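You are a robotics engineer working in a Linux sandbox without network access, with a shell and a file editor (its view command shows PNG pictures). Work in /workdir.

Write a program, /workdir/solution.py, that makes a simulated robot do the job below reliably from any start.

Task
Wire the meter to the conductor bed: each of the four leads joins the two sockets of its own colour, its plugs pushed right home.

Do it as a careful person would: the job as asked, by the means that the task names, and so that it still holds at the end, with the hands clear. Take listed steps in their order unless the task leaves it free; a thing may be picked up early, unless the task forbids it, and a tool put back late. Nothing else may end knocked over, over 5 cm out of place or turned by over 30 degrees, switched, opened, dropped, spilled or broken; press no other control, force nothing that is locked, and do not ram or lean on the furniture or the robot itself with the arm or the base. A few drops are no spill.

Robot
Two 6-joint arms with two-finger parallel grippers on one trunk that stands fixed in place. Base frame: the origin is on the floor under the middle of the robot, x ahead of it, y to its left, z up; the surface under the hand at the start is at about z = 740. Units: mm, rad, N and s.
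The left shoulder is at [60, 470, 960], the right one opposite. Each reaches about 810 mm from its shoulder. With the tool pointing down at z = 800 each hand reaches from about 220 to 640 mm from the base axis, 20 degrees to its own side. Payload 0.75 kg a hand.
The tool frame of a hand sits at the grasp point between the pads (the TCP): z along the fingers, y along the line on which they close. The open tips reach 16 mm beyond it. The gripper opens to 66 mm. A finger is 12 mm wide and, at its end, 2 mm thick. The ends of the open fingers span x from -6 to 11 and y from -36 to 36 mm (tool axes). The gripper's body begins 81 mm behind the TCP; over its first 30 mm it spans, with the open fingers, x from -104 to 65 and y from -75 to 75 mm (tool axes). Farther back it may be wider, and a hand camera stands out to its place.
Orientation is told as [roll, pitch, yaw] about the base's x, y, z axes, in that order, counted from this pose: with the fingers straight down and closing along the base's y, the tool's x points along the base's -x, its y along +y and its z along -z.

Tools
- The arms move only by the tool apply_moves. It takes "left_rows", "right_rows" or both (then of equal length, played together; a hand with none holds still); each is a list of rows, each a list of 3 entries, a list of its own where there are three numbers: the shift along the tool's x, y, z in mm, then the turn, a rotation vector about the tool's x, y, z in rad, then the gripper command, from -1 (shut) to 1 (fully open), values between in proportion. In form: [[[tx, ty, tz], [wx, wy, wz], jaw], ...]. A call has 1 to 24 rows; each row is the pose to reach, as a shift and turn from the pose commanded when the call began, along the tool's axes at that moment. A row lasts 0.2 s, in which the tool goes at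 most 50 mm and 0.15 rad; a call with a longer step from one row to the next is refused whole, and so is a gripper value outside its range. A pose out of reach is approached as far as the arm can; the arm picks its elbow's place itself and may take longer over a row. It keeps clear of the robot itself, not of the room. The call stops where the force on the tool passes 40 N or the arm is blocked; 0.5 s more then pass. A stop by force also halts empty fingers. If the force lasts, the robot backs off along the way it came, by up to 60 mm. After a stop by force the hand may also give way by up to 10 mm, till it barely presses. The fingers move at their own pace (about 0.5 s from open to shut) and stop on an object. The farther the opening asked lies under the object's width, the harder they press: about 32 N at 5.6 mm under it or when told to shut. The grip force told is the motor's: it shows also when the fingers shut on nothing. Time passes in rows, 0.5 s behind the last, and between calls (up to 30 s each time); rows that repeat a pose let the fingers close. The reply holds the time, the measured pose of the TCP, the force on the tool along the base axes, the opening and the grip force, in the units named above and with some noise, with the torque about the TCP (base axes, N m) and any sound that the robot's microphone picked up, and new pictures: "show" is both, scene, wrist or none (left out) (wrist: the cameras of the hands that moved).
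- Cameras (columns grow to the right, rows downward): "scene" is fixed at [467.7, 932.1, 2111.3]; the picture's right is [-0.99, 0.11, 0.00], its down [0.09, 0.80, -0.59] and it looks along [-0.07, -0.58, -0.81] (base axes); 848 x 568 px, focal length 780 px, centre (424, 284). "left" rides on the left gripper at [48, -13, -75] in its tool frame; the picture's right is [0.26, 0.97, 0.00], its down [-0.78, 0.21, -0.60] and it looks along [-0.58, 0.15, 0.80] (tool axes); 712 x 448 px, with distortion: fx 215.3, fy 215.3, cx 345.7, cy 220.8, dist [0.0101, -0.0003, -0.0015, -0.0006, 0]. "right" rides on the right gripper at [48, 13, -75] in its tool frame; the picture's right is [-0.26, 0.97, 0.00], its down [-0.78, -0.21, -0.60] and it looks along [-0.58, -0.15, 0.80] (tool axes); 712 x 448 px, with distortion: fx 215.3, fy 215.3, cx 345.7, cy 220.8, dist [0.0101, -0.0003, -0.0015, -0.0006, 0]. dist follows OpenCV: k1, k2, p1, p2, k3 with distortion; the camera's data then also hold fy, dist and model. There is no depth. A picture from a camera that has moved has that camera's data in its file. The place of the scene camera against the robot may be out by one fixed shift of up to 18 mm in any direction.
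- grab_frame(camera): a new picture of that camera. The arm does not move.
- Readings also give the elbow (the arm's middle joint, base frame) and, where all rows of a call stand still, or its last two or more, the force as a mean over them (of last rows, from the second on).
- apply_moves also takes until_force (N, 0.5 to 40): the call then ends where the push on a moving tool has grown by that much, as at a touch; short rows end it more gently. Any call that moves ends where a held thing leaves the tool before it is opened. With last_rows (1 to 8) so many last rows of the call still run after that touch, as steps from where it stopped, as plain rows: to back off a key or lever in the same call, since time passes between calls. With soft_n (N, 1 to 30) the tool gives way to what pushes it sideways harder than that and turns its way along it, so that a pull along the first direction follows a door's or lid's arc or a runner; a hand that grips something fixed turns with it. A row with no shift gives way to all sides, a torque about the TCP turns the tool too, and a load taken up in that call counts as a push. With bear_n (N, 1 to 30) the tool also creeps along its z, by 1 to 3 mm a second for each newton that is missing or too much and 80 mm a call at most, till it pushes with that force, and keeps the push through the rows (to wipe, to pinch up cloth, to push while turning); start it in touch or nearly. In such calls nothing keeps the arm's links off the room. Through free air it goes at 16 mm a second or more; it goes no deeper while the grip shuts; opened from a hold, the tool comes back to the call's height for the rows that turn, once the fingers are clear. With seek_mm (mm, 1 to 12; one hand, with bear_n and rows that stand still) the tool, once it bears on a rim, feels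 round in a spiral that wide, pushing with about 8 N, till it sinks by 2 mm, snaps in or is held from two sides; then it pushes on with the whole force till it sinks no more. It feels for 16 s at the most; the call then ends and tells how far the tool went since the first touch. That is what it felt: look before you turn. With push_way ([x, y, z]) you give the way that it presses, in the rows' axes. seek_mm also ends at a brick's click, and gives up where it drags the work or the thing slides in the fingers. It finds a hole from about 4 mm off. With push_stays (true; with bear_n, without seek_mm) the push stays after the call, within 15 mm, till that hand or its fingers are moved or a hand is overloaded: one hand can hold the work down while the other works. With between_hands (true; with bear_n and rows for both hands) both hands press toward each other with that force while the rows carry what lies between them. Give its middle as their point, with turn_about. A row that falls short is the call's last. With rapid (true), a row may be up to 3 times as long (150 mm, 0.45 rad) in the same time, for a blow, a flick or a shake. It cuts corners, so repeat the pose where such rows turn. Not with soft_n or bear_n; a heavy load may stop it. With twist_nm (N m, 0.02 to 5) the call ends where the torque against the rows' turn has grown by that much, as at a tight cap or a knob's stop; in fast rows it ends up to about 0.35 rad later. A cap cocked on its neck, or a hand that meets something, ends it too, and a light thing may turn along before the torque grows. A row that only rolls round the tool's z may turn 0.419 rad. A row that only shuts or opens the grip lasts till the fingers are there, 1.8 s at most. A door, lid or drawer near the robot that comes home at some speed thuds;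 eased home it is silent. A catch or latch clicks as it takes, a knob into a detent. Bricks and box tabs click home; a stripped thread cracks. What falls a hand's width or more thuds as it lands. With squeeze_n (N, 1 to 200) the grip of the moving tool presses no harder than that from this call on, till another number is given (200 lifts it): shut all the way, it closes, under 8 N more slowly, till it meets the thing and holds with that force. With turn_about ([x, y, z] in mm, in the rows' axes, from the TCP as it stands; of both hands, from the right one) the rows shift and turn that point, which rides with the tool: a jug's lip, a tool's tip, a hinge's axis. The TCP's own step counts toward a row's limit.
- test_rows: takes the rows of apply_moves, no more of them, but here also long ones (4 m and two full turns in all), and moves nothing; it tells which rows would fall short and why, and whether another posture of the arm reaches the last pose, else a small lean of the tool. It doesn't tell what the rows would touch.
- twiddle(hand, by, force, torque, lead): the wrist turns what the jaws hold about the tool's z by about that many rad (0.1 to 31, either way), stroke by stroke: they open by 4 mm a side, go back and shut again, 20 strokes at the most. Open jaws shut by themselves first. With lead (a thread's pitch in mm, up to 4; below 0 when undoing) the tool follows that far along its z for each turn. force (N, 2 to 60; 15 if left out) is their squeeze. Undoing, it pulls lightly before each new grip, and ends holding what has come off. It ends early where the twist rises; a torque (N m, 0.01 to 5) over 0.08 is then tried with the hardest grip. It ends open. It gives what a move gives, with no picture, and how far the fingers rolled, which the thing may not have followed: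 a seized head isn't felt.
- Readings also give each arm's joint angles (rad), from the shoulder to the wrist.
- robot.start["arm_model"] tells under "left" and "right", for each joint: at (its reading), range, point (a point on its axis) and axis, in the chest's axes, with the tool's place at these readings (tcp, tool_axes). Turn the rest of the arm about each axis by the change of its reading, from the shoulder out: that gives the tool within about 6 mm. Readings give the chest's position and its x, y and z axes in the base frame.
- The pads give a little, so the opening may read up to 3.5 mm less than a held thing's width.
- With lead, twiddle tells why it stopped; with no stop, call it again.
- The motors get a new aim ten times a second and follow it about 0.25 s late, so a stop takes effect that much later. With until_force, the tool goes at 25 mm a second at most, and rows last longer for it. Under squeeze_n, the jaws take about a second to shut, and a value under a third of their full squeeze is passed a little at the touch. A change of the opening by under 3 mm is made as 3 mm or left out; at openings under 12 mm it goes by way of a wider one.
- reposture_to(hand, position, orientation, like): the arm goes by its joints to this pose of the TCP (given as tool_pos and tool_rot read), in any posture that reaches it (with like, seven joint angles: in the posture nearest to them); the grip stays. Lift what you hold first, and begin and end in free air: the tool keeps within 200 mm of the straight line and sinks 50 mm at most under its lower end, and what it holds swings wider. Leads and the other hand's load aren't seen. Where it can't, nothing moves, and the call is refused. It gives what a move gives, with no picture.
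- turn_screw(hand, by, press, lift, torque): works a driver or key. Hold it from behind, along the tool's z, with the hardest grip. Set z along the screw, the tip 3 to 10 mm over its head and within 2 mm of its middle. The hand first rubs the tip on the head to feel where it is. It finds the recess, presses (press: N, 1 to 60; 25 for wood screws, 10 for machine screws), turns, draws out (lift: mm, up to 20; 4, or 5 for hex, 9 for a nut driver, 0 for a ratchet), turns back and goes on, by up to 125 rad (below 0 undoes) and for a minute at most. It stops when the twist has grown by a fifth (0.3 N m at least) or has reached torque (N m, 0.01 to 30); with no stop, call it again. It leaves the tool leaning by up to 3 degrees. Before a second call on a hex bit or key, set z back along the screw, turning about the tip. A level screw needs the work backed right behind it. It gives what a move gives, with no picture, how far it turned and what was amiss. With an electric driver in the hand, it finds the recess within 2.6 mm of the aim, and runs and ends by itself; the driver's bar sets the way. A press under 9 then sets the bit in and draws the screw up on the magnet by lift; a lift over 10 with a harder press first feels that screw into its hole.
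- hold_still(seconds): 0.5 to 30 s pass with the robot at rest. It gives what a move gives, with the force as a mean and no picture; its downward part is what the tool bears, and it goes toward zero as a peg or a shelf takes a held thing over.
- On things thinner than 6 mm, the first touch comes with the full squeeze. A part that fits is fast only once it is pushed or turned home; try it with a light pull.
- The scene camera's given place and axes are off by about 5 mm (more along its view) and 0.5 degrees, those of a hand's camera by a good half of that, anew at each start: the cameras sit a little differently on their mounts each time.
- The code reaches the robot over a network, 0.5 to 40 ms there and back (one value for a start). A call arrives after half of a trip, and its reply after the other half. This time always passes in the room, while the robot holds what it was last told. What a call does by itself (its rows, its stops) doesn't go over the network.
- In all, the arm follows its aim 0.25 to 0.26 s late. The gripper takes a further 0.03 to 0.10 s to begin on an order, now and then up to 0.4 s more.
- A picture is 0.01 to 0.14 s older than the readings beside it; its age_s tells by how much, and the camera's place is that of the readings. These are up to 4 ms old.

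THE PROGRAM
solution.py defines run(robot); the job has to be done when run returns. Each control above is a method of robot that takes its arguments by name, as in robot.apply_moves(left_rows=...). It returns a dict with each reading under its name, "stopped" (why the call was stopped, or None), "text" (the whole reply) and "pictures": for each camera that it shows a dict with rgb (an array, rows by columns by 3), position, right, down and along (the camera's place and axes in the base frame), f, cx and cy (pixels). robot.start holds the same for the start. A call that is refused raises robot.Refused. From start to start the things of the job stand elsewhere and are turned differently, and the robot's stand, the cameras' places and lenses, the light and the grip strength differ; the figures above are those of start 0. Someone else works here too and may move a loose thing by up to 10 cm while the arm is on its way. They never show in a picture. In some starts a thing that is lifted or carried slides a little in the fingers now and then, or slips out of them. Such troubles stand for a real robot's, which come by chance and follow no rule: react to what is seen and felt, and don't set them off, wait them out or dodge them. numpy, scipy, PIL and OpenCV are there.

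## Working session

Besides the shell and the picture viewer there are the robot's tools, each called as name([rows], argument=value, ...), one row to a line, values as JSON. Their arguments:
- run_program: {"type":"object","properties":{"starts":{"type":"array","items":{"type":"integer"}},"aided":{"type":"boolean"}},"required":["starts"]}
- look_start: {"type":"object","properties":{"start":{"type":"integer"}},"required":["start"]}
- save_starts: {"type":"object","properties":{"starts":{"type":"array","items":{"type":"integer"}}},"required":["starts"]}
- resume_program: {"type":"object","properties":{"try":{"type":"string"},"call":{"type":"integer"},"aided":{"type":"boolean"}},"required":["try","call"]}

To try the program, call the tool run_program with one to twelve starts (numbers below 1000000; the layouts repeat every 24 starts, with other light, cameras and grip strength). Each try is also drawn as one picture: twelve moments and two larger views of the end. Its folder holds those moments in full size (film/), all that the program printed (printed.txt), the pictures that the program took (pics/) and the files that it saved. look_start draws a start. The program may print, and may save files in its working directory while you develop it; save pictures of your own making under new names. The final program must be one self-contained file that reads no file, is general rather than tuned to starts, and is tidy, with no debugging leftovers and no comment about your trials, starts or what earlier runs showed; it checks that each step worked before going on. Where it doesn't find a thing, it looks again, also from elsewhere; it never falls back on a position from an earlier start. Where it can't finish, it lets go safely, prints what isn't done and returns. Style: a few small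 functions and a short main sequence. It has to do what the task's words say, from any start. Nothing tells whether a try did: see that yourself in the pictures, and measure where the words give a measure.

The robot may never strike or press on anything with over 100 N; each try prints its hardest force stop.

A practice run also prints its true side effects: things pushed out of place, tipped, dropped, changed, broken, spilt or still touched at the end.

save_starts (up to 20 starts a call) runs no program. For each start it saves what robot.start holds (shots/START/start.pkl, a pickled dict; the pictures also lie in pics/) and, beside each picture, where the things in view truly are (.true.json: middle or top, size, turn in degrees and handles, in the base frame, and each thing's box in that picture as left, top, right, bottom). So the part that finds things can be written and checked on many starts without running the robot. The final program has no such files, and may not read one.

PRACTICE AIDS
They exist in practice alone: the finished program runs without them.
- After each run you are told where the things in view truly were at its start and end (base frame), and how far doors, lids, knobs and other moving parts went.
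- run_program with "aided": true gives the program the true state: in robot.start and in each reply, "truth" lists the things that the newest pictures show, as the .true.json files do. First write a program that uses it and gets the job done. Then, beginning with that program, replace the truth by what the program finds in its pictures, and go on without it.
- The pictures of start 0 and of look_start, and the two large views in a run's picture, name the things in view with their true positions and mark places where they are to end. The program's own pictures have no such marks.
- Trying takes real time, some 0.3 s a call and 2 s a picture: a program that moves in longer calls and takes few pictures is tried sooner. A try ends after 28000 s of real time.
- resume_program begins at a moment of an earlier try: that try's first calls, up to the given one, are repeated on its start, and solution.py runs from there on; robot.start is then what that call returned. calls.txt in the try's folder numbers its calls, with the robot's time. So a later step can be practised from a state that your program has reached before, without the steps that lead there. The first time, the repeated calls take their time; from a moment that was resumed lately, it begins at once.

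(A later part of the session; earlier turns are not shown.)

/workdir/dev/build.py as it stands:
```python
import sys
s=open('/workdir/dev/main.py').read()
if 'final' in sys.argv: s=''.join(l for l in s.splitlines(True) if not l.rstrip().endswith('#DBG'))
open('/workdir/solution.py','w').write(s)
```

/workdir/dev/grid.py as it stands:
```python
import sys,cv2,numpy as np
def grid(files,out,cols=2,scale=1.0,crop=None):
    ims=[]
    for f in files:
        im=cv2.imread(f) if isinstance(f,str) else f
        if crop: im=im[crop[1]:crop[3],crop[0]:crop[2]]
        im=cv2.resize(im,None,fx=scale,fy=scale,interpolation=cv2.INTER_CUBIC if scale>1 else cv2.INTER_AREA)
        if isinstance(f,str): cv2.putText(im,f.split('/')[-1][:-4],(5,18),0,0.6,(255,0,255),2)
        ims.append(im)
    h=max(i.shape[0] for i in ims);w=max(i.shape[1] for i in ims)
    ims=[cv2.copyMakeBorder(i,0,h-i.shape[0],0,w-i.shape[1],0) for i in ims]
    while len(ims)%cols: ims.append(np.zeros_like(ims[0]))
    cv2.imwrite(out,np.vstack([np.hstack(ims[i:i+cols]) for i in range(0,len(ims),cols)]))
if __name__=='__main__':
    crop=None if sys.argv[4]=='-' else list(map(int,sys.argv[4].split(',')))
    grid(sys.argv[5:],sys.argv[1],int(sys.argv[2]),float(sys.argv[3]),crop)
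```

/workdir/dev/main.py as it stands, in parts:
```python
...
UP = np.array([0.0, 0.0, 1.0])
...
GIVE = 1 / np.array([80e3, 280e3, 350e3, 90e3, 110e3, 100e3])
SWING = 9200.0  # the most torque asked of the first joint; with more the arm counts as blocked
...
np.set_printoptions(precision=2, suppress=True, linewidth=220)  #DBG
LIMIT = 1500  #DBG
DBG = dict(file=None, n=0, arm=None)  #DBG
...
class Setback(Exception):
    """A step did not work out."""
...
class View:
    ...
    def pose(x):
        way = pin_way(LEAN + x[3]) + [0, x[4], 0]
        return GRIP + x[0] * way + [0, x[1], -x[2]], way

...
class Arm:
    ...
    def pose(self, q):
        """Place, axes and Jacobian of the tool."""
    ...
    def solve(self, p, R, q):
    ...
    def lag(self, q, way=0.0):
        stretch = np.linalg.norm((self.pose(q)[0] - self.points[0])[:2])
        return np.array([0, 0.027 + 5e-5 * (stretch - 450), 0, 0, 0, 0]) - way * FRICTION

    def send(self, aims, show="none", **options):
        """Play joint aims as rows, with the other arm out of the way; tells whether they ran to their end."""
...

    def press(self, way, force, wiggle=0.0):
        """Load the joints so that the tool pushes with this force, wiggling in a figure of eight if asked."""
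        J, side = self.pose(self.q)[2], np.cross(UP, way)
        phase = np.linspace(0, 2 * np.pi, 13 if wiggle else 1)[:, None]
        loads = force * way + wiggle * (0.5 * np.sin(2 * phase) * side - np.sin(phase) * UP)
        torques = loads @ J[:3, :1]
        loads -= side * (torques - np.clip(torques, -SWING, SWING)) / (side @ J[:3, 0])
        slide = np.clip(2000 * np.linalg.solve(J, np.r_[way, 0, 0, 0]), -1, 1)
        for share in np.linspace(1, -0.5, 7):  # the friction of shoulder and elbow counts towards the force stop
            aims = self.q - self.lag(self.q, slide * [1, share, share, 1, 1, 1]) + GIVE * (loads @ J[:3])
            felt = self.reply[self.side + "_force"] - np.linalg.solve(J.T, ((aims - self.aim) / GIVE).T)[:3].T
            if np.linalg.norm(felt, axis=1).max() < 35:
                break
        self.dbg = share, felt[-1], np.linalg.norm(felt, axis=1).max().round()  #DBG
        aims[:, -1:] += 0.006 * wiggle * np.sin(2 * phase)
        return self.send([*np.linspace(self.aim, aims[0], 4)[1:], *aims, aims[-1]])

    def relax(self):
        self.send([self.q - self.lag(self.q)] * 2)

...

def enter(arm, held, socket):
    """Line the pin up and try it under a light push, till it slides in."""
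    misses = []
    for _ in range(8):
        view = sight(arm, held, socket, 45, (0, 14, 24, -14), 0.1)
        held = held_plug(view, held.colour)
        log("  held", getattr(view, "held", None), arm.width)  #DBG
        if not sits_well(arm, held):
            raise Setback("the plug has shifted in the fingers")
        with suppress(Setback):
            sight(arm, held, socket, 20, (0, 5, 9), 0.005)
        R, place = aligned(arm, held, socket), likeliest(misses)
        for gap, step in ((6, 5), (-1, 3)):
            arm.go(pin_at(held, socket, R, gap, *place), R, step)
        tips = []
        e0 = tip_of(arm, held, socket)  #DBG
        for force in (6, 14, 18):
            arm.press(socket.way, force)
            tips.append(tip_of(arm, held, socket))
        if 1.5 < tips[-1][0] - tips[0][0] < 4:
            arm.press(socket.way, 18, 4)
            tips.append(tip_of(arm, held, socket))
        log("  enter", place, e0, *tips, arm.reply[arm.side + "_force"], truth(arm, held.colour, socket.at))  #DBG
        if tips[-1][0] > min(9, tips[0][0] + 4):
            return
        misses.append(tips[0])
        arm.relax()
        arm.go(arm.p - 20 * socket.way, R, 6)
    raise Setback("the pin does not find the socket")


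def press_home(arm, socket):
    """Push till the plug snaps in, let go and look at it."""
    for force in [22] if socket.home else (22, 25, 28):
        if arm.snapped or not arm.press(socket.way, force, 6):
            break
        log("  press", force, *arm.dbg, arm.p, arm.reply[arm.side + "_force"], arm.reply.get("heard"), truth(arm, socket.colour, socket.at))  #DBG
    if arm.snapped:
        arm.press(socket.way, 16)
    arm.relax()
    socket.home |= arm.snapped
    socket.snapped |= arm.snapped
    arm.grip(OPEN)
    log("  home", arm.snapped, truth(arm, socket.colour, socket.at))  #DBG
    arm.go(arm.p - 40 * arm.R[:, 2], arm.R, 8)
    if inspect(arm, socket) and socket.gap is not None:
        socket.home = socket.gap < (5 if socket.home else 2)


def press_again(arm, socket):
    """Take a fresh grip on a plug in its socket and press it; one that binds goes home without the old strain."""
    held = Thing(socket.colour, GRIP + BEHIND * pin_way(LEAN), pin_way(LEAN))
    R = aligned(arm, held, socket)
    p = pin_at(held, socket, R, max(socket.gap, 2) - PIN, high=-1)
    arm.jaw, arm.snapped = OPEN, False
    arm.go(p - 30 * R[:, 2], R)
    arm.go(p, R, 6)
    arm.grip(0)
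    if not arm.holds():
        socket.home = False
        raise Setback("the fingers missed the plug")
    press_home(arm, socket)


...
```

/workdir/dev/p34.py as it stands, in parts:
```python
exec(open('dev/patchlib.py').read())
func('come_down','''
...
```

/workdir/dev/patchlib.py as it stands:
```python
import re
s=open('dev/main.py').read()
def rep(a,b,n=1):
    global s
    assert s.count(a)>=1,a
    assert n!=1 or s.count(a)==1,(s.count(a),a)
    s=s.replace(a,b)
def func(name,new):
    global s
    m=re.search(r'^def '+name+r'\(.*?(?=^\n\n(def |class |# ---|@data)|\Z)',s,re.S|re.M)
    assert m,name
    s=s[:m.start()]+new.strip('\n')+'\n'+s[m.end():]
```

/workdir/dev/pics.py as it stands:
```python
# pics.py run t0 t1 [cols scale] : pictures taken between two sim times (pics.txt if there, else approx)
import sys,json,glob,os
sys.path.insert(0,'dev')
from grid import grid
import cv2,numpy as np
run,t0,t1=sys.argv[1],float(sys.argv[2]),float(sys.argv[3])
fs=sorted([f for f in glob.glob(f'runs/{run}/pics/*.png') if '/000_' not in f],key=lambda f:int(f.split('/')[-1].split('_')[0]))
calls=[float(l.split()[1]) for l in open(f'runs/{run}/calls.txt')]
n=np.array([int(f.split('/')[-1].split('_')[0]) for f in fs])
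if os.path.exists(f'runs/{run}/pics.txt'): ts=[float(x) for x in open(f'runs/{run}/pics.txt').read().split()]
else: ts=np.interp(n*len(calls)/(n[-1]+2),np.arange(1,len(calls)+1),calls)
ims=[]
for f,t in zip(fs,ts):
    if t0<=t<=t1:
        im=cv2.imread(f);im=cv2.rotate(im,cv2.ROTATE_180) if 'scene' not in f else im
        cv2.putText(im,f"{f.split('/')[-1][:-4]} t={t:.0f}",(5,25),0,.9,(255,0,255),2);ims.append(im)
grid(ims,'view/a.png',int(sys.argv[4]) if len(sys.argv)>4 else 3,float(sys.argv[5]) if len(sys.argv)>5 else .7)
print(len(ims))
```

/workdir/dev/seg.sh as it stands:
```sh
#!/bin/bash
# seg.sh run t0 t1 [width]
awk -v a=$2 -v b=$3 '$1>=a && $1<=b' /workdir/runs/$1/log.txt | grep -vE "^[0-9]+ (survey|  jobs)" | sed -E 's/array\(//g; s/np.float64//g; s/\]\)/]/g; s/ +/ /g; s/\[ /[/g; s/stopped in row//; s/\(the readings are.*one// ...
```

```bash
cd /workdir && cat > dev/p35.py <<'EOF'
exec(open('dev/patchlib.py').read())
a=s.index('    def press(self, way, force');b=s.index('    def relax(self)')
s=s[:a]+'''    def strain(self, way, force, wiggle, level, share):
        """Joint aims that make the tool push at this level, with a share of the friction of shoulder and elbow."""
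        J, side = self.pose(self.q)[2], np.cross(UP, way)
        phase = np.linspace(0, 2 * np.pi, 13 if wiggle else 1)[:, None]
        loads = force * way + wiggle * (0.5 * np.sin(2 * phase) * side - np.sin(phase) * UP)
        torques = loads @ J[:3, :1]
        loads -= side * (torques - np.clip(torques, -SWING, SWING)) / (side @ J[:3, 0])
        slide = np.clip(2000 * np.linalg.solve(J, np.r_[way, 0, 0, 0]), -1, 1) * [1, share, share, 1, 1, 1]
        sink = np.linalg.solve(J, np.r_[1.3 * np.clip(level - self.p[2], -3, 3) * UP, 0, 0, 0])
        aims = self.q + sink - self.lag(self.q, slide) + GIVE * (loads @ J[:3])
        aims[:, -1:] += 0.006 * wiggle * np.sin(2 * phase)
        return aims

    def press(self, way, force, level, wiggle=0.0):
        """Push with a force, wiggling if asked. Friction counts towards the force stop, so less is tried after one."""
        for share in (1, 0.5, 0):
            aims = self.strain(way, force, wiggle, level, share)
            self.dbg = share, (self.p[2] - level).round(1)  #DBG
            if self.send([*np.linspace(self.aim, aims[0], 4)[1:], *aims, aims[-1]]) or self.snapped:
                return

'''+s[b:]
rep('''    """Line the pin up and try it under a light push, till it slides in."""''','''    """Line the pin up and try it under a light push, till it slides in; gives the tool's level for that."""''')
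rep('''        tips = []
''','''        level, tips = arm.p[2], []
''')
rep('arm.press(socket.way, force)\n','arm.press(socket.way, force, level)\n')
rep('arm.press(socket.way, 18, 4)','arm.press(socket.way, 18, level, 4)')
rep('''tips[0][0] + 4):
            return
''','''tips[0][0] + 4):
            return level
''')
rep('def press_home(arm, socket):','def press_home(arm, socket, level):')
rep('''        if arm.snapped or not arm.press(socket.way, force, 6):
            break
''','''        if arm.snapped:
            break
        arm.press(socket.way, force, level, 6)
''')
rep('arm.press(socket.way, 16)','arm.press(socket.way, 16, arm.p[2])')
rep('''        raise Setback("the fingers missed the plug")
    press_home(arm, socket)''','''        raise Setback("the fingers missed the plug")
    press_home(arm, socket, arm.p[2])''')
rep('''    enter(arm, held, socket)
    socket.gap = 5.0
    press_home(arm, socket)''','''    level = enter(arm, held, socket)
    socket.gap = 5.0
    press_home(arm, socket, level)''')
open('dev/main.py','w').write(s)
EOF
python3 dev/p35.py; python3 dev/pics.py 028_start50 415 445 3 0.6
```

```text
6
```

View /workdir/view/a.png

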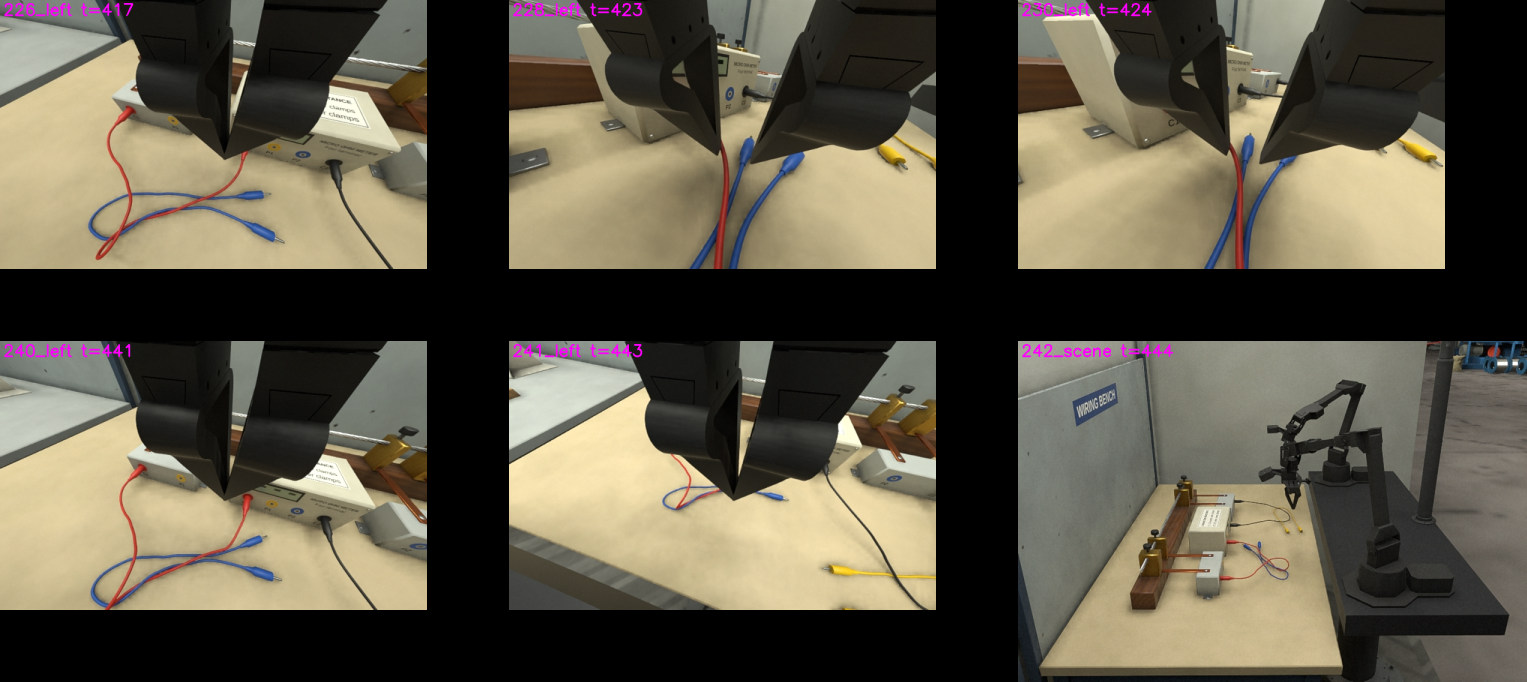

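```bash
cd /workdir && cat dev/state.sh; dev/seg.sh 028_start53 760 1190 170 | grep -vE "sight|down|enter|press|inspect|home|STATE" | head -70; python3 dev/pics.py 028_start53 940 1010 4 0.55
```

```text
#!/bin/bash
awk -v a=${2:-0} -v b=${3:-9999} '$1>=a && $1<=b' /workdir/runs/$1/log.txt | grep STATE | sed "s/[(',]//g; s/ 746)/;/g; s/ 782)/*;/g; s/STATE//" | cut -c1-200
764 JOB left blue [515.11 144.46 746.2 ] -> None
772 again 60 [([495.04, 113.36, 749.83], 53, [1. , 1. , 0. , 1.4])] ([492.0, 117.0, 746.0], 90, -37.0)
772 grip 20.0 [22. -20.] room 16 0.0
774 again 24 [([492.75, 111.04, 749.98], 53, [1. , 0.98, 0.06, 1.35])] ([492.0, 117.0, 746.0], 90, -37.0)
780 shut [0.27 -1.19 0.46] 12.0 33.5
783 held [15.09 -0.08 -3.71 0.01 0.01 1. 0.81] 12.0 0.0
798 JOB left blue [378.38 16.61 746.2 ] -> None
801 again 60 [([364.99, 8.02, 749.57], 16, [1. , 0.82, 0.38, 1.36])] ([358.0, 15.0, 747.0], 83, -71.0)
801 grip 0.0 [22. 0.] room 70 0.38
803 again 24 [([361.65, 6.38, 750.19], 16, [0.98, 0.81, 0.41, 1.3 ])] ([358.0, 15.0, 747.0], 83, -71.0)
808 shut [1.68 -3.48 -2.26] 11.8 33.2
810 held [11.87 0.05 5.47 -0.12 -0.01 0.59 0.82] 11.8 None
814 STOP  1 (left hand): the force on the tool passed its limit at 40 N  [290.9 -33. 761.4]
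824 JOB right blue [386.87 -0.65 746.2 ] -> [520.94 -279.63 784.51]
824 HEMMED
832 piece 42 [(303, [401.41, 18.23, 746.2 ], [0.87, 0.5 , 0. ], [0.56, 0.18], (0.38))]
836 again 24 [([407.41, 22.23, 746.2 ], 30, [0.88, 0.14]), ([377.96, 5.23, 746.2 ], -150, [0.88, 0.14]), ([400.33, 33.22, 746.2 ], 127, [0.71, 0.22]), ([421.03, 6.24, 746
843 shut [-2.52 4.8 1.76] 2.9 10.8
843 tug [386.87 -0.65 746.2 ] [379.72 8.5 757.64] 16.30 [364.93 -76.24 830. ] [364.93 -76.24 765.64]
849 tugged 3.4 ([349.0, -84.0, 754.0], 84, -61.0)
887 JOB right blue [410.7 -11.96 746.2 ] -> [520.94 -279.63 784.51]
895 again 60 [] ([397.0, -26.0, 748.0], 84, -22.0)
897 again 130 [([405.63, -17.21, 769.9 ], 67, [0.51, 0.94, 0.06, 0.79])] ([397.0, -26.0, 748.0], 84, -22.0)
899 again 60 [([402.09, -20.3 , 765.04], 67, [0.53, 0.89, 0.09, 0.83])] ([397.0, -26.0, 748.0], 84, -22.0)
899 grip 0.0 [22. 0.] room 36 0.09
901 again 24 [([402.88, -20.42, 753.05], 65, [0.77, 0.84, 0. , 0.89])] ([397.0, -26.0, 748.0], 84, -22.0)
902 again 24 [([400.79, -19.84, 760.2 ], 68, [0.51, 0.88, 0.03, 0.8 ])] ([397.0, -26.0, 748.0], 84, -22.0)
907 shut [0.79 2.25 -3.69] 12.0 32.6
910 STOP  3 (right hand): the held thing left the tool [389.7 -45.5 821.5]
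910 SETBACK the move was stopped
922 JOB left blue [409.18 -21.29 746.2 ] -> None
922 HEMMED
924 piece 46 [(322, [417.44, -9.13, 746.2 ], [0.5 , 0.87, 0. ], [0.55, 0.17], (0.38))]
930 again 24 [([421.44, 6.87, 746.2 ], 60, [0.72, 0.98]), ([404.44, -22.58, 746.2 ], -120, [0.72, 1.22]), ([409.45, -1.51, 746.2 ], 142, [0.66, 0.38]), ([436.42, -22.2 , 
936 shut [8.67 -2.86 4.16] 3.4 11.4
936 tug [409.18 -21.29 746.2 ] [403.33 -24.64 757.64] 13.28 [313.36 -21.5 830. ] [313.36 -21.5 765.64]
941 tugged 3.4 ([344.0, -50.0, 754.0], 88, -29.0)
952 JOB right blue [384.85 -27.99 746.2 ] -> [520.94 -279.63 784.51]
956 again 60 [] ([367.0, -43.0, 746.0], 90, -38.0)
958 again 130 [] ([367.0, -43.0, 746.0], 90, -38.0)
958 SETBACK the plug is not where it was seen
999 JOB right blue [344.33 -80.07 746.2 ] -> [520.94 -279.63 784.51]
1013 again 60 [([378.41, -30.97, 754.58], 52, [0.64, 0.94, 0.19, 1.04])] ([367.0, -43.0, 746.0], 90, -38.0)
1021 again 60 [] ([367.0, -43.0, 746.0], 90, -38.0)
1023 again 130 [] ([367.0, -43.0, 746.0], 90, -38.0)
1023 SETBACK the plug is not where it was seen
1064 JOB left blue [344.71 -79.68 746.2 ] -> None
1078 again 60 [([371.76, -40.99, 743.58], 55, [0.72, 0.99, 0. , 0.75])] ([367.0, -43.0, 746.0], 90, -38.0)
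1087 again 60 [([368.5 , -46.16, 751.77], 54, [0.81, 0.94, 0. , 0.79])] ([367.0, -43.0, 746.0], 90, -38.0)
1087 grip 20.0 [22. -20.] room 62 0.0
1089 again 24 [([366.53, -48.63, 751.99], 52, [0.79, 0.85, 0. , 0.8 ])] ([367.0, -43.0, 746.0], 90, -38.0)
1097 shut [0.3 -1.11 -1.51] 12.0 33.0
1100 held [17.27 -0.11 -2.92 0.01 0.01 0.85 0.83] 12.0 0.0
1142 JOB right blue [356.6 -62.76 746.2 ] -> [520.94 -279.63 784.51]
1142 HEMMED
1150 piece 48 [(133, [387.09, 57.84, 746.2 ], [-0.13, 0.99, 0. ], [0.68, 0.12], (0.38))]
1157 again 24 [([376.8 , 54.69, 746.2 ], 112, [0.73, 0.19]), ([389.81, 23.28, 746.2 ], -68, [0.73, 0. ]), ([377.09, 71.84, 746.2 ], 97, [0.66, 0.02]), ([381.53, 38.13, 74
1159 again 24 [([373.09, 73.84, 746.2 ], 97, [0.79, 0.07]), ([377.53, 40.13, 746.2 ], -83, [0.79, 0.07]), ([372.91, 63.41, 746.2 ], 105, [0.76, 0.07]), ([381.71, 30.56, 7
1165 shut [0.59 1. 5.66] 3.6 11.1
1165 tug [356.6 -62.76 746.2 ] [382.91 34.2 757.64] 101.11 [310. -78.04 841.12] [310. -92.82 765.64]
1172 tugged 3.8 ([374.0, -141.0, 747.0], 88, 5.0)
1184 JOB check all [0, 0] -> None
18
```

View /workdir/view/a.png

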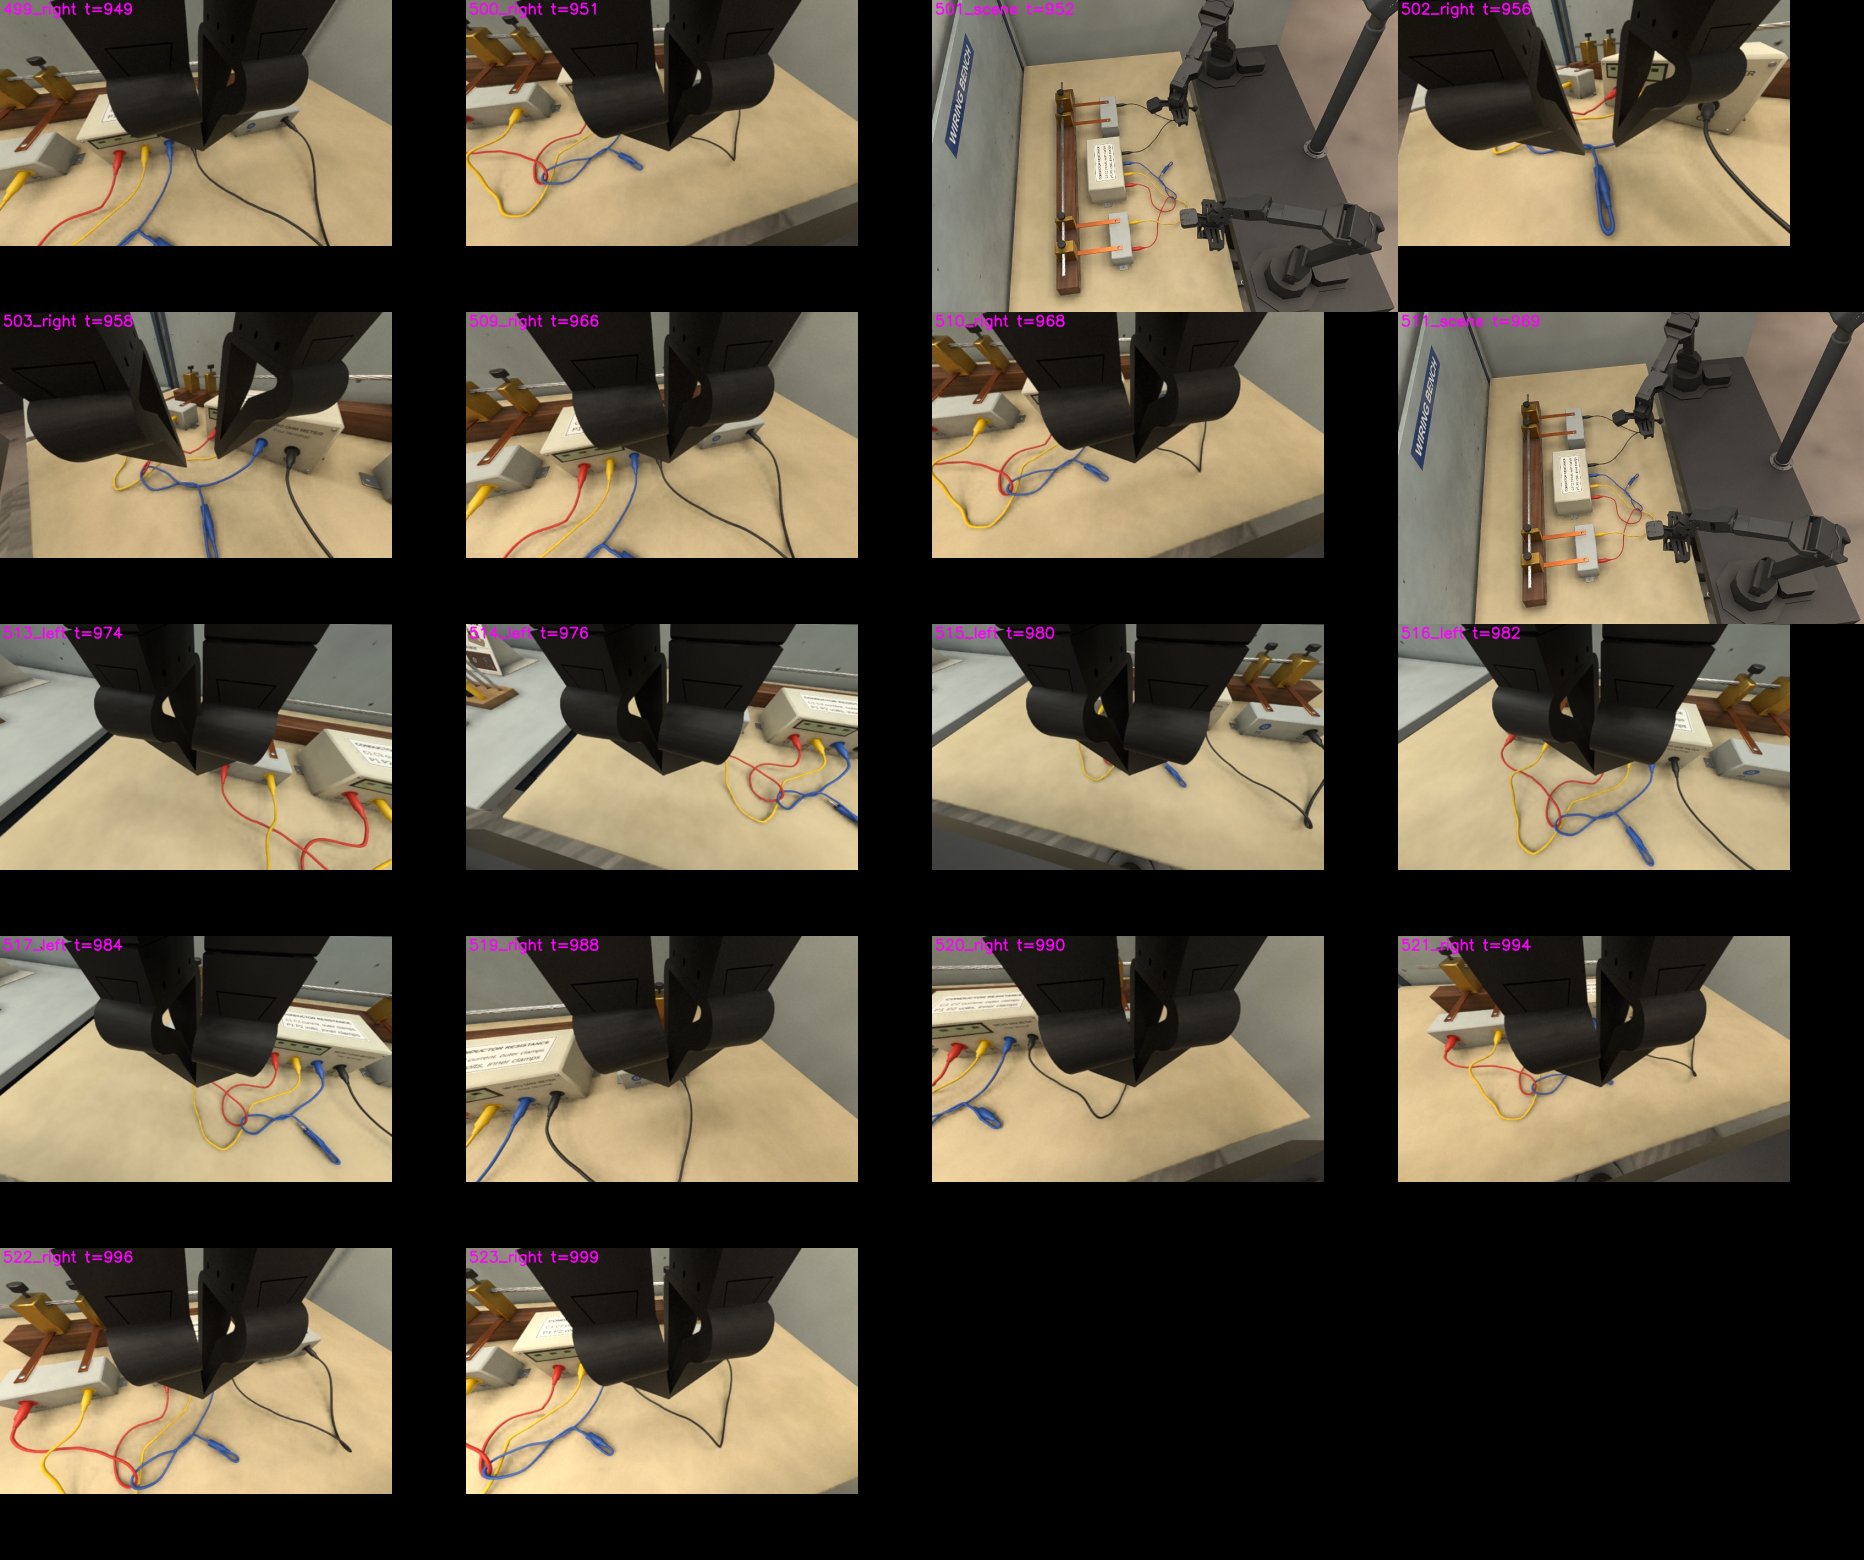

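```bash
cd /workdir && sed -i 's/^LIMIT = 1500/LIMIT = 1800/' dev/main.py && python3 dev/build.py && python3 -c "import solution" && cp dev/main.py dev/main_036.py && df -h /workdir | tail -1 && du -sh runs
```

```text
/dev/vda        252G  7.5G   74G  10% /
5.9G	runs
```

run_program(starts=[57,50,53,62,58,51,60,61,63,64,65,66], aided=true)

```text
start 57: the program ran to its end; ended at 906 s after 428 calls; force stops 5, the hardest at 40 N; side effects: none; picture: runs/036_start57/film.png
truly, at the start (base frame, mm): blue meter lead middle [500.0, 289.0, 743.0]; blue banana plug middle [450.0, 162.0, 746.0], turned -13.0 degrees; blue banana plug middle [492.0, 128.0, 746.0], turned 132.0 degrees; red meter lead middle [244.0, 251.0, 743.0]; red banana plug middle [253.0, 92.0, 746.0], turned 94.0 degrees; red banana plug middle [306.0, 104.0, 746.0], turned 91.0 degrees; black meter lead middle [483.0, -148.0, 743.0]; black banana plug middle [414.0, -16.0, 746.0], turned 2.0 degrees; black banana plug middle [460.0, 12.0, 746.0], turned -108.0 degrees; yellow meter lead middle [259.0, -225.0, 743.0]; yellow banana plug middle [237.0, -67.0, 746.0], turned -66.0 degrees; yellow banana plug middle [291.0, -69.0, 746.0], turned -32.0 degrees
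truly, at the end (base frame, mm): blue meter lead middle [389.0, -115.0, 764.0]; blue banana plug middle [517.0, -25.0, 782.0], turned 90.0 degrees; blue banana plug middle [517.0, -230.0, 782.0], turned 90.0 degrees; red meter lead middle [396.0, 203.0, 759.0]; red banana plug middle [517.0, 330.0, 782.0], turned -102.0 degrees; red banana plug middle [517.0, 75.0, 782.0], turned -101.0 degrees; black meter lead middle [466.0, -233.0, 753.0]; black banana plug middle [517.0, -330.0, 782.0], turned 90.0 degrees; black banana plug middle [517.0, -75.0, 782.0], turned -91.0 degrees; yellow meter lead middle [432.0, 59.0, 770.0]; yellow banana plug middle [517.0, 25.0, 782.0], turned 95.0 degrees; yellow banana plug middle [517.0, 229.0, 782.0], turned -100.0 degrees

start 50: the program ran to its end; ended at 887 s after 441 calls; force stops 6, the hardest at 40 N; side effects: none; picture: runs/036_start50/film.png
truly, at the start (base frame, mm): blue meter lead middle [362.0, 174.0, 743.0]; blue banana plug middle [391.0, 19.0, 746.0], turned 3.0 degrees; blue banana plug middle [444.0, 35.0, 746.0], turned 110.0 degrees; red meter lead middle [310.0, 139.0, 743.0]; red banana plug middle [230.0, 1.0, 746.0], turned -19.0 degrees; red banana plug middle [280.0, -16.0, 746.0], turned -13.0 degrees; black meter lead middle [419.0, -278.0, 743.0]; black banana plug middle [360.0, -130.0, 746.0], turned -33.0 degrees; black banana plug middle [412.0, -119.0, 746.0], turned -121.0 degrees; yellow meter lead middle [303.0, -247.0, 743.0]; yellow banana plug middle [244.0, -99.0, 746.0], turned -52.0 degrees; yellow banana plug middle [297.0, -88.0, 746.0], turned -18.0 degrees
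truly, at the end (base frame, mm): blue meter lead middle [420.0, -67.0, 761.0]; blue banana plug middle [517.0, -25.0, 782.0], turned 91.0 degrees; blue banana plug middle [517.0, -230.0, 782.0], turned -105.0 degrees; red meter lead middle [416.0, 139.0, 764.0]; red banana plug middle [517.0, 330.0, 782.0], turned 98.0 degrees; red banana plug middle [517.0, 75.0, 782.0], turned 90.0 degrees; black meter lead middle [414.0, -142.0, 764.0]; black banana plug middle [517.0, -75.0, 782.0], turned -73.0 degrees; black banana plug middle [517.0, -330.0, 782.0], turned 92.0 degrees; yellow meter lead middle [418.0, 75.0, 768.0]; yellow banana plug middle [517.0, 25.0, 782.0], turned -90.0 degrees; yellow banana plug middle [517.0, 230.0, 782.0], turned 91.0 degrees

start 53: the program ran to its end; ended at 1954 s after 932 calls; force stops 0; side effects: none; picture: runs/036_start53/film.png
truly, at the start (base frame, mm): blue meter lead middle [409.0, 288.0, 743.0]; blue banana plug middle [441.0, 132.0, 746.0], turned 115.0 degrees; blue banana plug middle [491.0, 152.0, 746.0], turned 161.0 degrees; red meter lead middle [343.0, 135.0, 743.0]; red banana plug middle [267.0, -5.0, 746.0], turned 63.0 degrees; red banana plug middle [318.0, -22.0, 746.0], turned 59.0 degrees; black meter lead middle [465.0, -328.0, 743.0]; black banana plug middle [384.0, -197.0, 746.0], turned 14.0 degrees; black banana plug middle [430.0, -170.0, 746.0], turned -101.0 degrees; yellow meter lead middle [350.0, -196.0, 743.0]; yellow banana plug middle [372.0, -54.0, 746.0], turned -35.0 degrees; yellow banana plug middle [426.0, -53.0, 746.0], turned -120.0 degrees
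truly, at the end (base frame, mm): blue meter lead middle [445.0, -95.0, 777.0]; blue banana plug middle [517.0, -280.0, 782.0], turned -92.0 degrees; blue banana plug middle [517.0, -75.0, 782.0], turned 105.0 degrees; red meter lead middle [443.0, 86.0, 777.0]; red banana plug middle [517.0, 279.0, 782.0], turned -91.0 degrees; red banana plug middle [517.0, 25.0, 782.0], turned 92.0 degrees; black meter lead middle [375.0, -258.0, 761.0]; black banana plug middle [517.0, -380.0, 782.0], turned -87.0 degrees; black banana plug middle [517.0, -125.0, 782.0], turned -44.0 degrees; yellow meter lead middle [488.0, -103.0, 772.0]; yellow banana plug middle [483.0, 29.0, 747.0], turned -12.0 degrees; yellow banana plug middle [517.0, -25.0, 782.0], turned -92.0 degrees
Not done: the yellow lead has only 1 of its 2 plugs pushed home.

start 62: the program ran to its end; ended at 796 s after 403 calls; force stops 1, the hardest at 40 N; side effects: none; picture: runs/036_start62/film.png
truly, at the start (base frame, mm): blue meter lead middle [478.0, 104.0, 742.0]; blue banana plug middle [430.0, -42.0, 746.0], turned -2.0 degrees; blue banana plug middle [481.0, -57.0, 746.0], turned 12.0 degrees; red meter lead middle [371.0, 204.0, 743.0]; red banana plug middle [287.0, 68.0, 746.0], turned 59.0 degrees; red banana plug middle [337.0, 48.0, 746.0], turned 56.0 degrees; black meter lead middle [307.0, -198.0, 743.0]; black banana plug middle [321.0, -39.0, 746.0], turned -60.0 degrees; black banana plug middle [373.0, -54.0, 746.0], turned -148.0 degrees; yellow meter lead middle [447.0, -421.0, 743.0]; yellow banana plug middle [394.0, -271.0, 746.0], turned -55.0 degrees; yellow banana plug middle [448.0, -262.0, 746.0], turned -20.0 degrees
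truly, at the end (base frame, mm): blue meter lead middle [400.0, -151.0, 760.0]; blue banana plug middle [517.0, -75.0, 782.0], turned -94.0 degrees; blue banana plug middle [517.0, -280.0, 782.0], turned 91.0 degrees; red meter lead middle [400.0, 152.0, 759.0]; red banana plug middle [517.0, 280.0, 782.0], turned -116.0 degrees; red banana plug middle [517.0, 25.0, 782.0], turned 95.0 degrees; black meter lead middle [401.0, -253.0, 758.0]; black banana plug middle [517.0, -380.0, 782.0], turned 90.0 degrees; black banana plug middle [517.0, -125.0, 782.0], turned -94.0 degrees; yellow meter lead middle [389.0, 77.0, 758.0]; yellow banana plug middle [517.0, -25.0, 782.0], turned -90.0 degrees; yellow banana plug middle [517.0, 180.0, 782.0], turned -90.0 degrees

start 58: the program ran to its end; ended at 754 s after 358 calls; force stops 1, the hardest at 40 N; side effects: none; picture: runs/036_start58/film.png
truly, at the start (base frame, mm): blue meter lead middle [345.0, 146.0, 743.0]; blue banana plug middle [325.0, -15.0, 746.0], turned 43.0 degrees; blue banana plug middle [374.0, 7.0, 746.0], turned 178.0 degrees; red meter lead middle [291.0, 216.0, 743.0]; red banana plug middle [243.0, 64.0, 746.0], turned 73.0 degrees; red banana plug middle [297.0, 57.0, 746.0], turned 69.0 degrees; black meter lead middle [410.0, -199.0, 743.0]; black banana plug middle [391.0, -90.0, 746.0], turned -9.0 degrees; black banana plug middle [433.0, -56.0, 746.0], turned -64.0 degrees; yellow meter lead middle [351.0, -313.0, 743.0]; yellow banana plug middle [331.0, -156.0, 746.0], turned -66.0 degrees; yellow banana plug middle [385.0, -158.0, 746.0], turned -17.0 degrees
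truly, at the end (base frame, mm): blue meter lead middle [378.0, -133.0, 755.0]; blue banana plug middle [517.0, -230.0, 782.0], turned 99.0 degrees; blue banana plug middle [517.0, -25.0, 782.0], turned -92.0 degrees; red meter lead middle [398.0, 202.0, 760.0]; red banana plug middle [517.0, 330.0, 782.0], turned 87.0 degrees; red banana plug middle [517.0, 75.0, 782.0], turned 91.0 degrees; black meter lead middle [396.0, -178.0, 754.0]; black banana plug middle [517.0, -75.0, 782.0], turned 168.0 degrees; black banana plug middle [517.0, -330.0, 782.0], turned 90.0 degrees; yellow meter lead middle [389.0, 79.0, 760.0]; yellow banana plug middle [517.0, 230.0, 782.0], turned 88.0 degrees; yellow banana plug middle [517.0, 25.0, 782.0], turned -90.0 degrees

start 51: the program ran to its end; ended at 730 s after 370 calls; force stops 0; side effects: none; picture: runs/036_start51/film.png
truly, at the start (base frame, mm): blue meter lead middle [401.0, 284.0, 743.0]; blue banana plug middle [460.0, 128.0, 746.0], turned 86.0 degrees; blue banana plug middle [502.0, 172.0, 746.0], turned 45.0 degrees; red meter lead middle [387.0, 348.0, 744.0]; red banana plug middle [393.0, 189.0, 746.0], turned -78.0 degrees; red banana plug middle [432.0, 197.0, 746.0], turned -162.0 degrees; black meter lead middle [361.0, -154.0, 743.0]; black banana plug middle [369.0, 9.0, 746.0], turned -69.0 degrees; black banana plug middle [418.0, -15.0, 746.0], turned -169.0 degrees; yellow meter lead middle [278.0, -336.0, 743.0]; yellow banana plug middle [271.0, -177.0, 746.0], turned -71.0 degrees; yellow banana plug middle [324.0, -184.0, 746.0], turned 179.0 degrees
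truly, at the end (base frame, mm): blue meter lead middle [381.0, -96.0, 770.0]; blue banana plug middle [517.0, -25.0, 782.0], turned 91.0 degrees; blue banana plug middle [517.0, -230.0, 782.0], turned -90.0 degrees; red meter lead middle [398.0, 202.0, 759.0]; red banana plug middle [517.0, 330.0, 782.0], turned -92.0 degrees; red banana plug middle [517.0, 75.0, 782.0], turned -100.0 degrees; black meter lead middle [405.0, -202.0, 769.0]; black banana plug middle [517.0, -330.0, 782.0], turned 89.0 degrees; black banana plug middle [517.0, -75.0, 782.0], turned -107.0 degrees; yellow meter lead middle [388.0, 96.0, 770.0]; yellow banana plug middle [517.0, 25.0, 782.0], turned -91.0 degrees; yellow banana plug middle [517.0, 230.0, 782.0], turned -90.0 degrees

start 60: the program ran to its end; ended at 904 s after 445 calls; force stops 7, the hardest at 40 N; side effects: none; picture: runs/036_start60/film.png
truly, at the start (base frame, mm): blue meter lead middle [327.0, 162.0, 743.0]; blue banana plug middle [319.0, 3.0, 746.0], turned 51.0 degrees; blue banana plug middle [372.0, 10.0, 746.0], turned 176.0 degrees; red meter lead middle [319.0, 291.0, 743.0]; red banana plug middle [264.0, 136.0, 746.0], turned 99.0 degrees; red banana plug middle [310.0, 140.0, 746.0], turned -148.0 degrees; black meter lead middle [474.0, -108.0, 743.0]; black banana plug middle [420.0, 37.0, 746.0], turned -29.0 degrees; black banana plug middle [471.0, 54.0, 746.0], turned -112.0 degrees; yellow meter lead middle [302.0, -259.0, 743.0]; yellow banana plug middle [251.0, -109.0, 746.0], turned -55.0 degrees; yellow banana plug middle [304.0, -100.0, 746.0], turned -21.0 degrees
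truly, at the end (base frame, mm): blue meter lead middle [407.0, -176.0, 776.0]; blue banana plug middle [517.0, -230.0, 782.0], turned 94.0 degrees; blue banana plug middle [517.0, -25.0, 782.0], turned 90.0 degrees; red meter lead middle [398.0, 203.0, 759.0]; red banana plug middle [517.0, 330.0, 782.0], turned -94.0 degrees; red banana plug middle [517.0, 75.0, 782.0], turned 96.0 degrees; black meter lead middle [413.0, -205.0, 775.0]; black banana plug middle [517.0, -75.0, 782.0], turned -95.0 degrees; black banana plug middle [517.0, -330.0, 782.0], turned 90.0 degrees; yellow meter lead middle [390.0, 130.0, 759.0]; yellow banana plug middle [517.0, 25.0, 782.0], turned -92.0 degrees; yellow banana plug middle [517.0, 230.0, 782.0], turned 89.0 degrees

start 61: the program ran to its end; ended at 684 s after 339 calls; force stops 1, the hardest at 40 N; side effects: none; picture: runs/036_start61/film.png
truly, at the start (base frame, mm): blue meter lead middle [473.0, 243.0, 743.0]; blue banana plug middle [387.0, 118.0, 746.0], turned 54.0 degrees; blue banana plug middle [431.0, 86.0, 746.0], turned 91.0 degrees; red meter lead middle [280.0, 163.0, 743.0]; red banana plug middle [323.0, 10.0, 746.0], turned 107.0 degrees; red banana plug middle [372.0, 33.0, 746.0], turned 103.0 degrees; black meter lead middle [400.0, -254.0, 743.0]; black banana plug middle [370.0, -97.0, 746.0], turned -45.0 degrees; black banana plug middle [424.0, -96.0, 746.0], turned -132.0 degrees; yellow meter lead middle [239.0, -226.0, 743.0]; yellow banana plug middle [252.0, -67.0, 746.0], turned -80.0 degrees; yellow banana plug middle [304.0, -81.0, 746.0], turned -44.0 degrees
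truly, at the end (base frame, mm): blue meter lead middle [370.0, -128.0, 757.0]; blue banana plug middle [517.0, -230.0, 782.0], turned 99.0 degrees; blue banana plug middle [517.0, -25.0, 782.0], turned 90.0 degrees; red meter lead middle [395.0, 198.0, 759.0]; red banana plug middle [517.0, 330.0, 782.0], turned -90.0 degrees; red banana plug middle [517.0, 75.0, 782.0], turned 100.0 degrees; black meter lead middle [375.0, -203.0, 757.0]; black banana plug middle [517.0, -75.0, 782.0], turned 92.0 degrees; black banana plug middle [517.0, -330.0, 782.0], turned 92.0 degrees; yellow meter lead middle [382.0, 150.0, 759.0]; yellow banana plug middle [517.0, 230.0, 782.0], turned 94.0 degrees; yellow banana plug middle [517.0, 25.0, 782.0], turned -91.0 degrees

start 63: the program ran to its end; ended at 931 s after 442 calls; force stops 0; side effects: none; picture: runs/036_start63/film.png
truly, at the start (base frame, mm): blue meter lead middle [420.0, 332.0, 743.0]; blue banana plug middle [437.0, 174.0, 746.0], turned 105.0 degrees; blue banana plug middle [489.0, 189.0, 746.0], turned 157.0 degrees; red meter lead middle [379.0, 210.0, 743.0]; red banana plug middle [341.0, 75.0, 746.0], turned -5.0 degrees; red banana plug middle [388.0, 48.0, 746.0], turned 115.0 degrees; black meter lead middle [438.0, -203.0, 743.0]; black banana plug middle [423.0, -44.0, 746.0], turned -50.0 degrees; black banana plug middle [477.0, -48.0, 746.0], turned -137.0 degrees; yellow meter lead middle [316.0, -294.0, 743.0]; yellow banana plug middle [342.0, -137.0, 746.0], turned -83.0 degrees; yellow banana plug middle [393.0, -155.0, 746.0], turned -49.0 degrees
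truly, at the end (base frame, mm): blue meter lead middle [422.0, -51.0, 768.0]; blue banana plug middle [517.0, -230.0, 782.0], turned -91.0 degrees; blue banana plug middle [517.0, -25.0, 782.0], turned 89.0 degrees; red meter lead middle [400.0, 189.0, 760.0]; red banana plug middle [517.0, 330.0, 782.0], turned -116.0 degrees; red banana plug middle [517.0, 75.0, 782.0], turned 98.0 degrees; black meter lead middle [402.0, -204.0, 760.0]; black banana plug middle [517.0, -75.0, 782.0], turned 82.0 degrees; black banana plug middle [517.0, -330.0, 782.0], turned -89.0 degrees; yellow meter lead middle [406.0, 100.0, 762.0]; yellow banana plug middle [517.0, 25.0, 782.0], turned -92.0 degrees; yellow banana plug middle [517.0, 230.0, 782.0], turned 122.0 degrees

start 64: the program ran to its end; ended at 753 s after 357 calls; force stops 1, the hardest at 40 N; side effects: none; picture: runs/036_start64/film.png
truly, at the start (base frame, mm): blue meter lead middle [316.0, 183.0, 743.0]; blue banana plug middle [386.0, 37.0, 746.0], turned 59.0 degrees; blue banana plug middle [431.0, 73.0, 746.0], turned -114.0 degrees; red meter lead middle [366.0, 223.0, 744.0]; red banana plug middle [257.0, 108.0, 746.0], turned -121.0 degrees; red banana plug middle [302.0, 76.0, 746.0], turned -124.0 degrees; black meter lead middle [479.0, -297.0, 743.0]; black banana plug middle [401.0, -171.0, 746.0], turned 6.0 degrees; black banana plug middle [445.0, -138.0, 746.0], turned -104.0 degrees; yellow meter lead middle [288.0, -160.0, 743.0]; yellow banana plug middle [244.0, -7.0, 746.0], turned -58.0 degrees; yellow banana plug middle [298.0, -1.0, 746.0], turned -23.0 degrees
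truly, at the end (base frame, mm): blue meter lead middle [442.0, -48.0, 758.0]; blue banana plug middle [517.0, -230.0, 782.0], turned 90.0 degrees; blue banana plug middle [517.0, -25.0, 782.0], turned 90.0 degrees; red meter lead middle [409.0, 194.0, 758.0]; red banana plug middle [517.0, 330.0, 782.0], turned -104.0 degrees; red banana plug middle [517.0, 75.0, 782.0], turned 91.0 degrees; black meter lead middle [377.0, -189.0, 758.0]; black banana plug middle [517.0, -75.0, 782.0], turned 86.0 degrees; black banana plug middle [517.0, -330.0, 782.0], turned 91.0 degrees; yellow meter lead middle [369.0, 132.0, 760.0]; yellow banana plug middle [517.0, 230.0, 782.0], turned 91.0 degrees; yellow banana plug middle [517.0, 25.0, 782.0], turned 90.0 degrees

start 65: the program ran to its end; ended at 679 s after 332 calls; force stops 0; side effects: none; picture: runs/036_start65/film.png
truly, at the start (base frame, mm): blue meter lead middle [416.0, 217.0, 744.0]; blue banana plug middle [350.0, 75.0, 746.0], turned 150.0 degrees; blue banana plug middle [402.0, 60.0, 746.0], turned 145.0 degrees; red meter lead middle [338.0, 352.0, 743.0]; red banana plug middle [336.0, 192.0, 746.0], turned 79.0 degrees; red banana plug middle [390.0, 201.0, 746.0], turned 99.0 degrees; black meter lead middle [351.0, -293.0, 743.0]; black banana plug middle [368.0, -134.0, 746.0], turned -61.0 degrees; black banana plug middle [420.0, -149.0, 746.0], turned -149.0 degrees; yellow meter lead middle [279.0, -170.0, 743.0]; yellow banana plug middle [235.0, -17.0, 746.0], turned -58.0 degrees; yellow banana plug middle [289.0, -12.0, 746.0], turned -24.0 degrees
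truly, at the end (base frame, mm): blue meter lead middle [369.0, -122.0, 758.0]; blue banana plug middle [517.0, -230.0, 782.0], turned 108.0 degrees; blue banana plug middle [517.0, -25.0, 782.0], turned 90.0 degrees; red meter lead middle [397.0, 202.0, 759.0]; red banana plug middle [517.0, 330.0, 782.0], turned 129.0 degrees; red banana plug middle [517.0, 75.0, 782.0], turned 132.0 degrees; black meter lead middle [455.0, -251.0, 759.0]; black banana plug middle [517.0, -330.0, 782.0], turned 96.0 degrees; black banana plug middle [517.0, -75.0, 782.0], turned 106.0 degrees; yellow meter lead middle [369.0, 125.0, 758.0]; yellow banana plug middle [517.0, 230.0, 782.0], turned -149.0 degrees; yellow banana plug middle [517.0, 25.0, 782.0], turned -91.0 degrees

start 66: the program ran to its end; ended at 656 s after 322 calls; force stops 0; side effects: none; picture: runs/036_start66/film.png
truly, at the start (base frame, mm): blue meter lead middle [484.0, 244.0, 743.0]; blue banana plug middle [413.0, 114.0, 746.0], turned 39.0 degrees; blue banana plug middle [458.0, 84.0, 746.0], turned 101.0 degrees; red meter lead middle [247.0, 183.0, 743.0]; red banana plug middle [242.0, 23.0, 746.0], turned 89.0 degrees; red banana plug middle [296.0, 31.0, 746.0], turned 86.0 degrees; black meter lead middle [302.0, -265.0, 743.0]; black banana plug middle [353.0, -116.0, 746.0], turned 2.0 degrees; black banana plug middle [401.0, -139.0, 746.0], turned -71.0 degrees; yellow meter lead middle [339.0, -161.0, 743.0]; yellow banana plug middle [382.0, -11.0, 746.0], turned -52.0 degrees; yellow banana plug middle [434.0, -29.0, 746.0], turned -63.0 degrees
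truly, at the end (base frame, mm): blue meter lead middle [429.0, -60.0, 767.0]; blue banana plug middle [517.0, -230.0, 782.0], turned -80.0 degrees; blue banana plug middle [517.0, -25.0, 782.0], turned 89.0 degrees; red meter lead middle [405.0, 168.0, 759.0]; red banana plug middle [517.0, 330.0, 782.0], turned -91.0 degrees; red banana plug middle [517.0, 74.0, 782.0], turned -130.0 degrees; black meter lead middle [400.0, -202.0, 757.0]; black banana plug middle [517.0, -330.0, 782.0], turned 95.0 degrees; black banana plug middle [517.0, -75.0, 782.0], turned 164.0 degrees; yellow meter lead middle [370.0, 124.0, 757.0]; yellow banana plug middle [517.0, 230.0, 782.0], turned -132.0 degrees; yellow banana plug middle [517.0, 25.0, 782.0], turned -92.0 degrees
```

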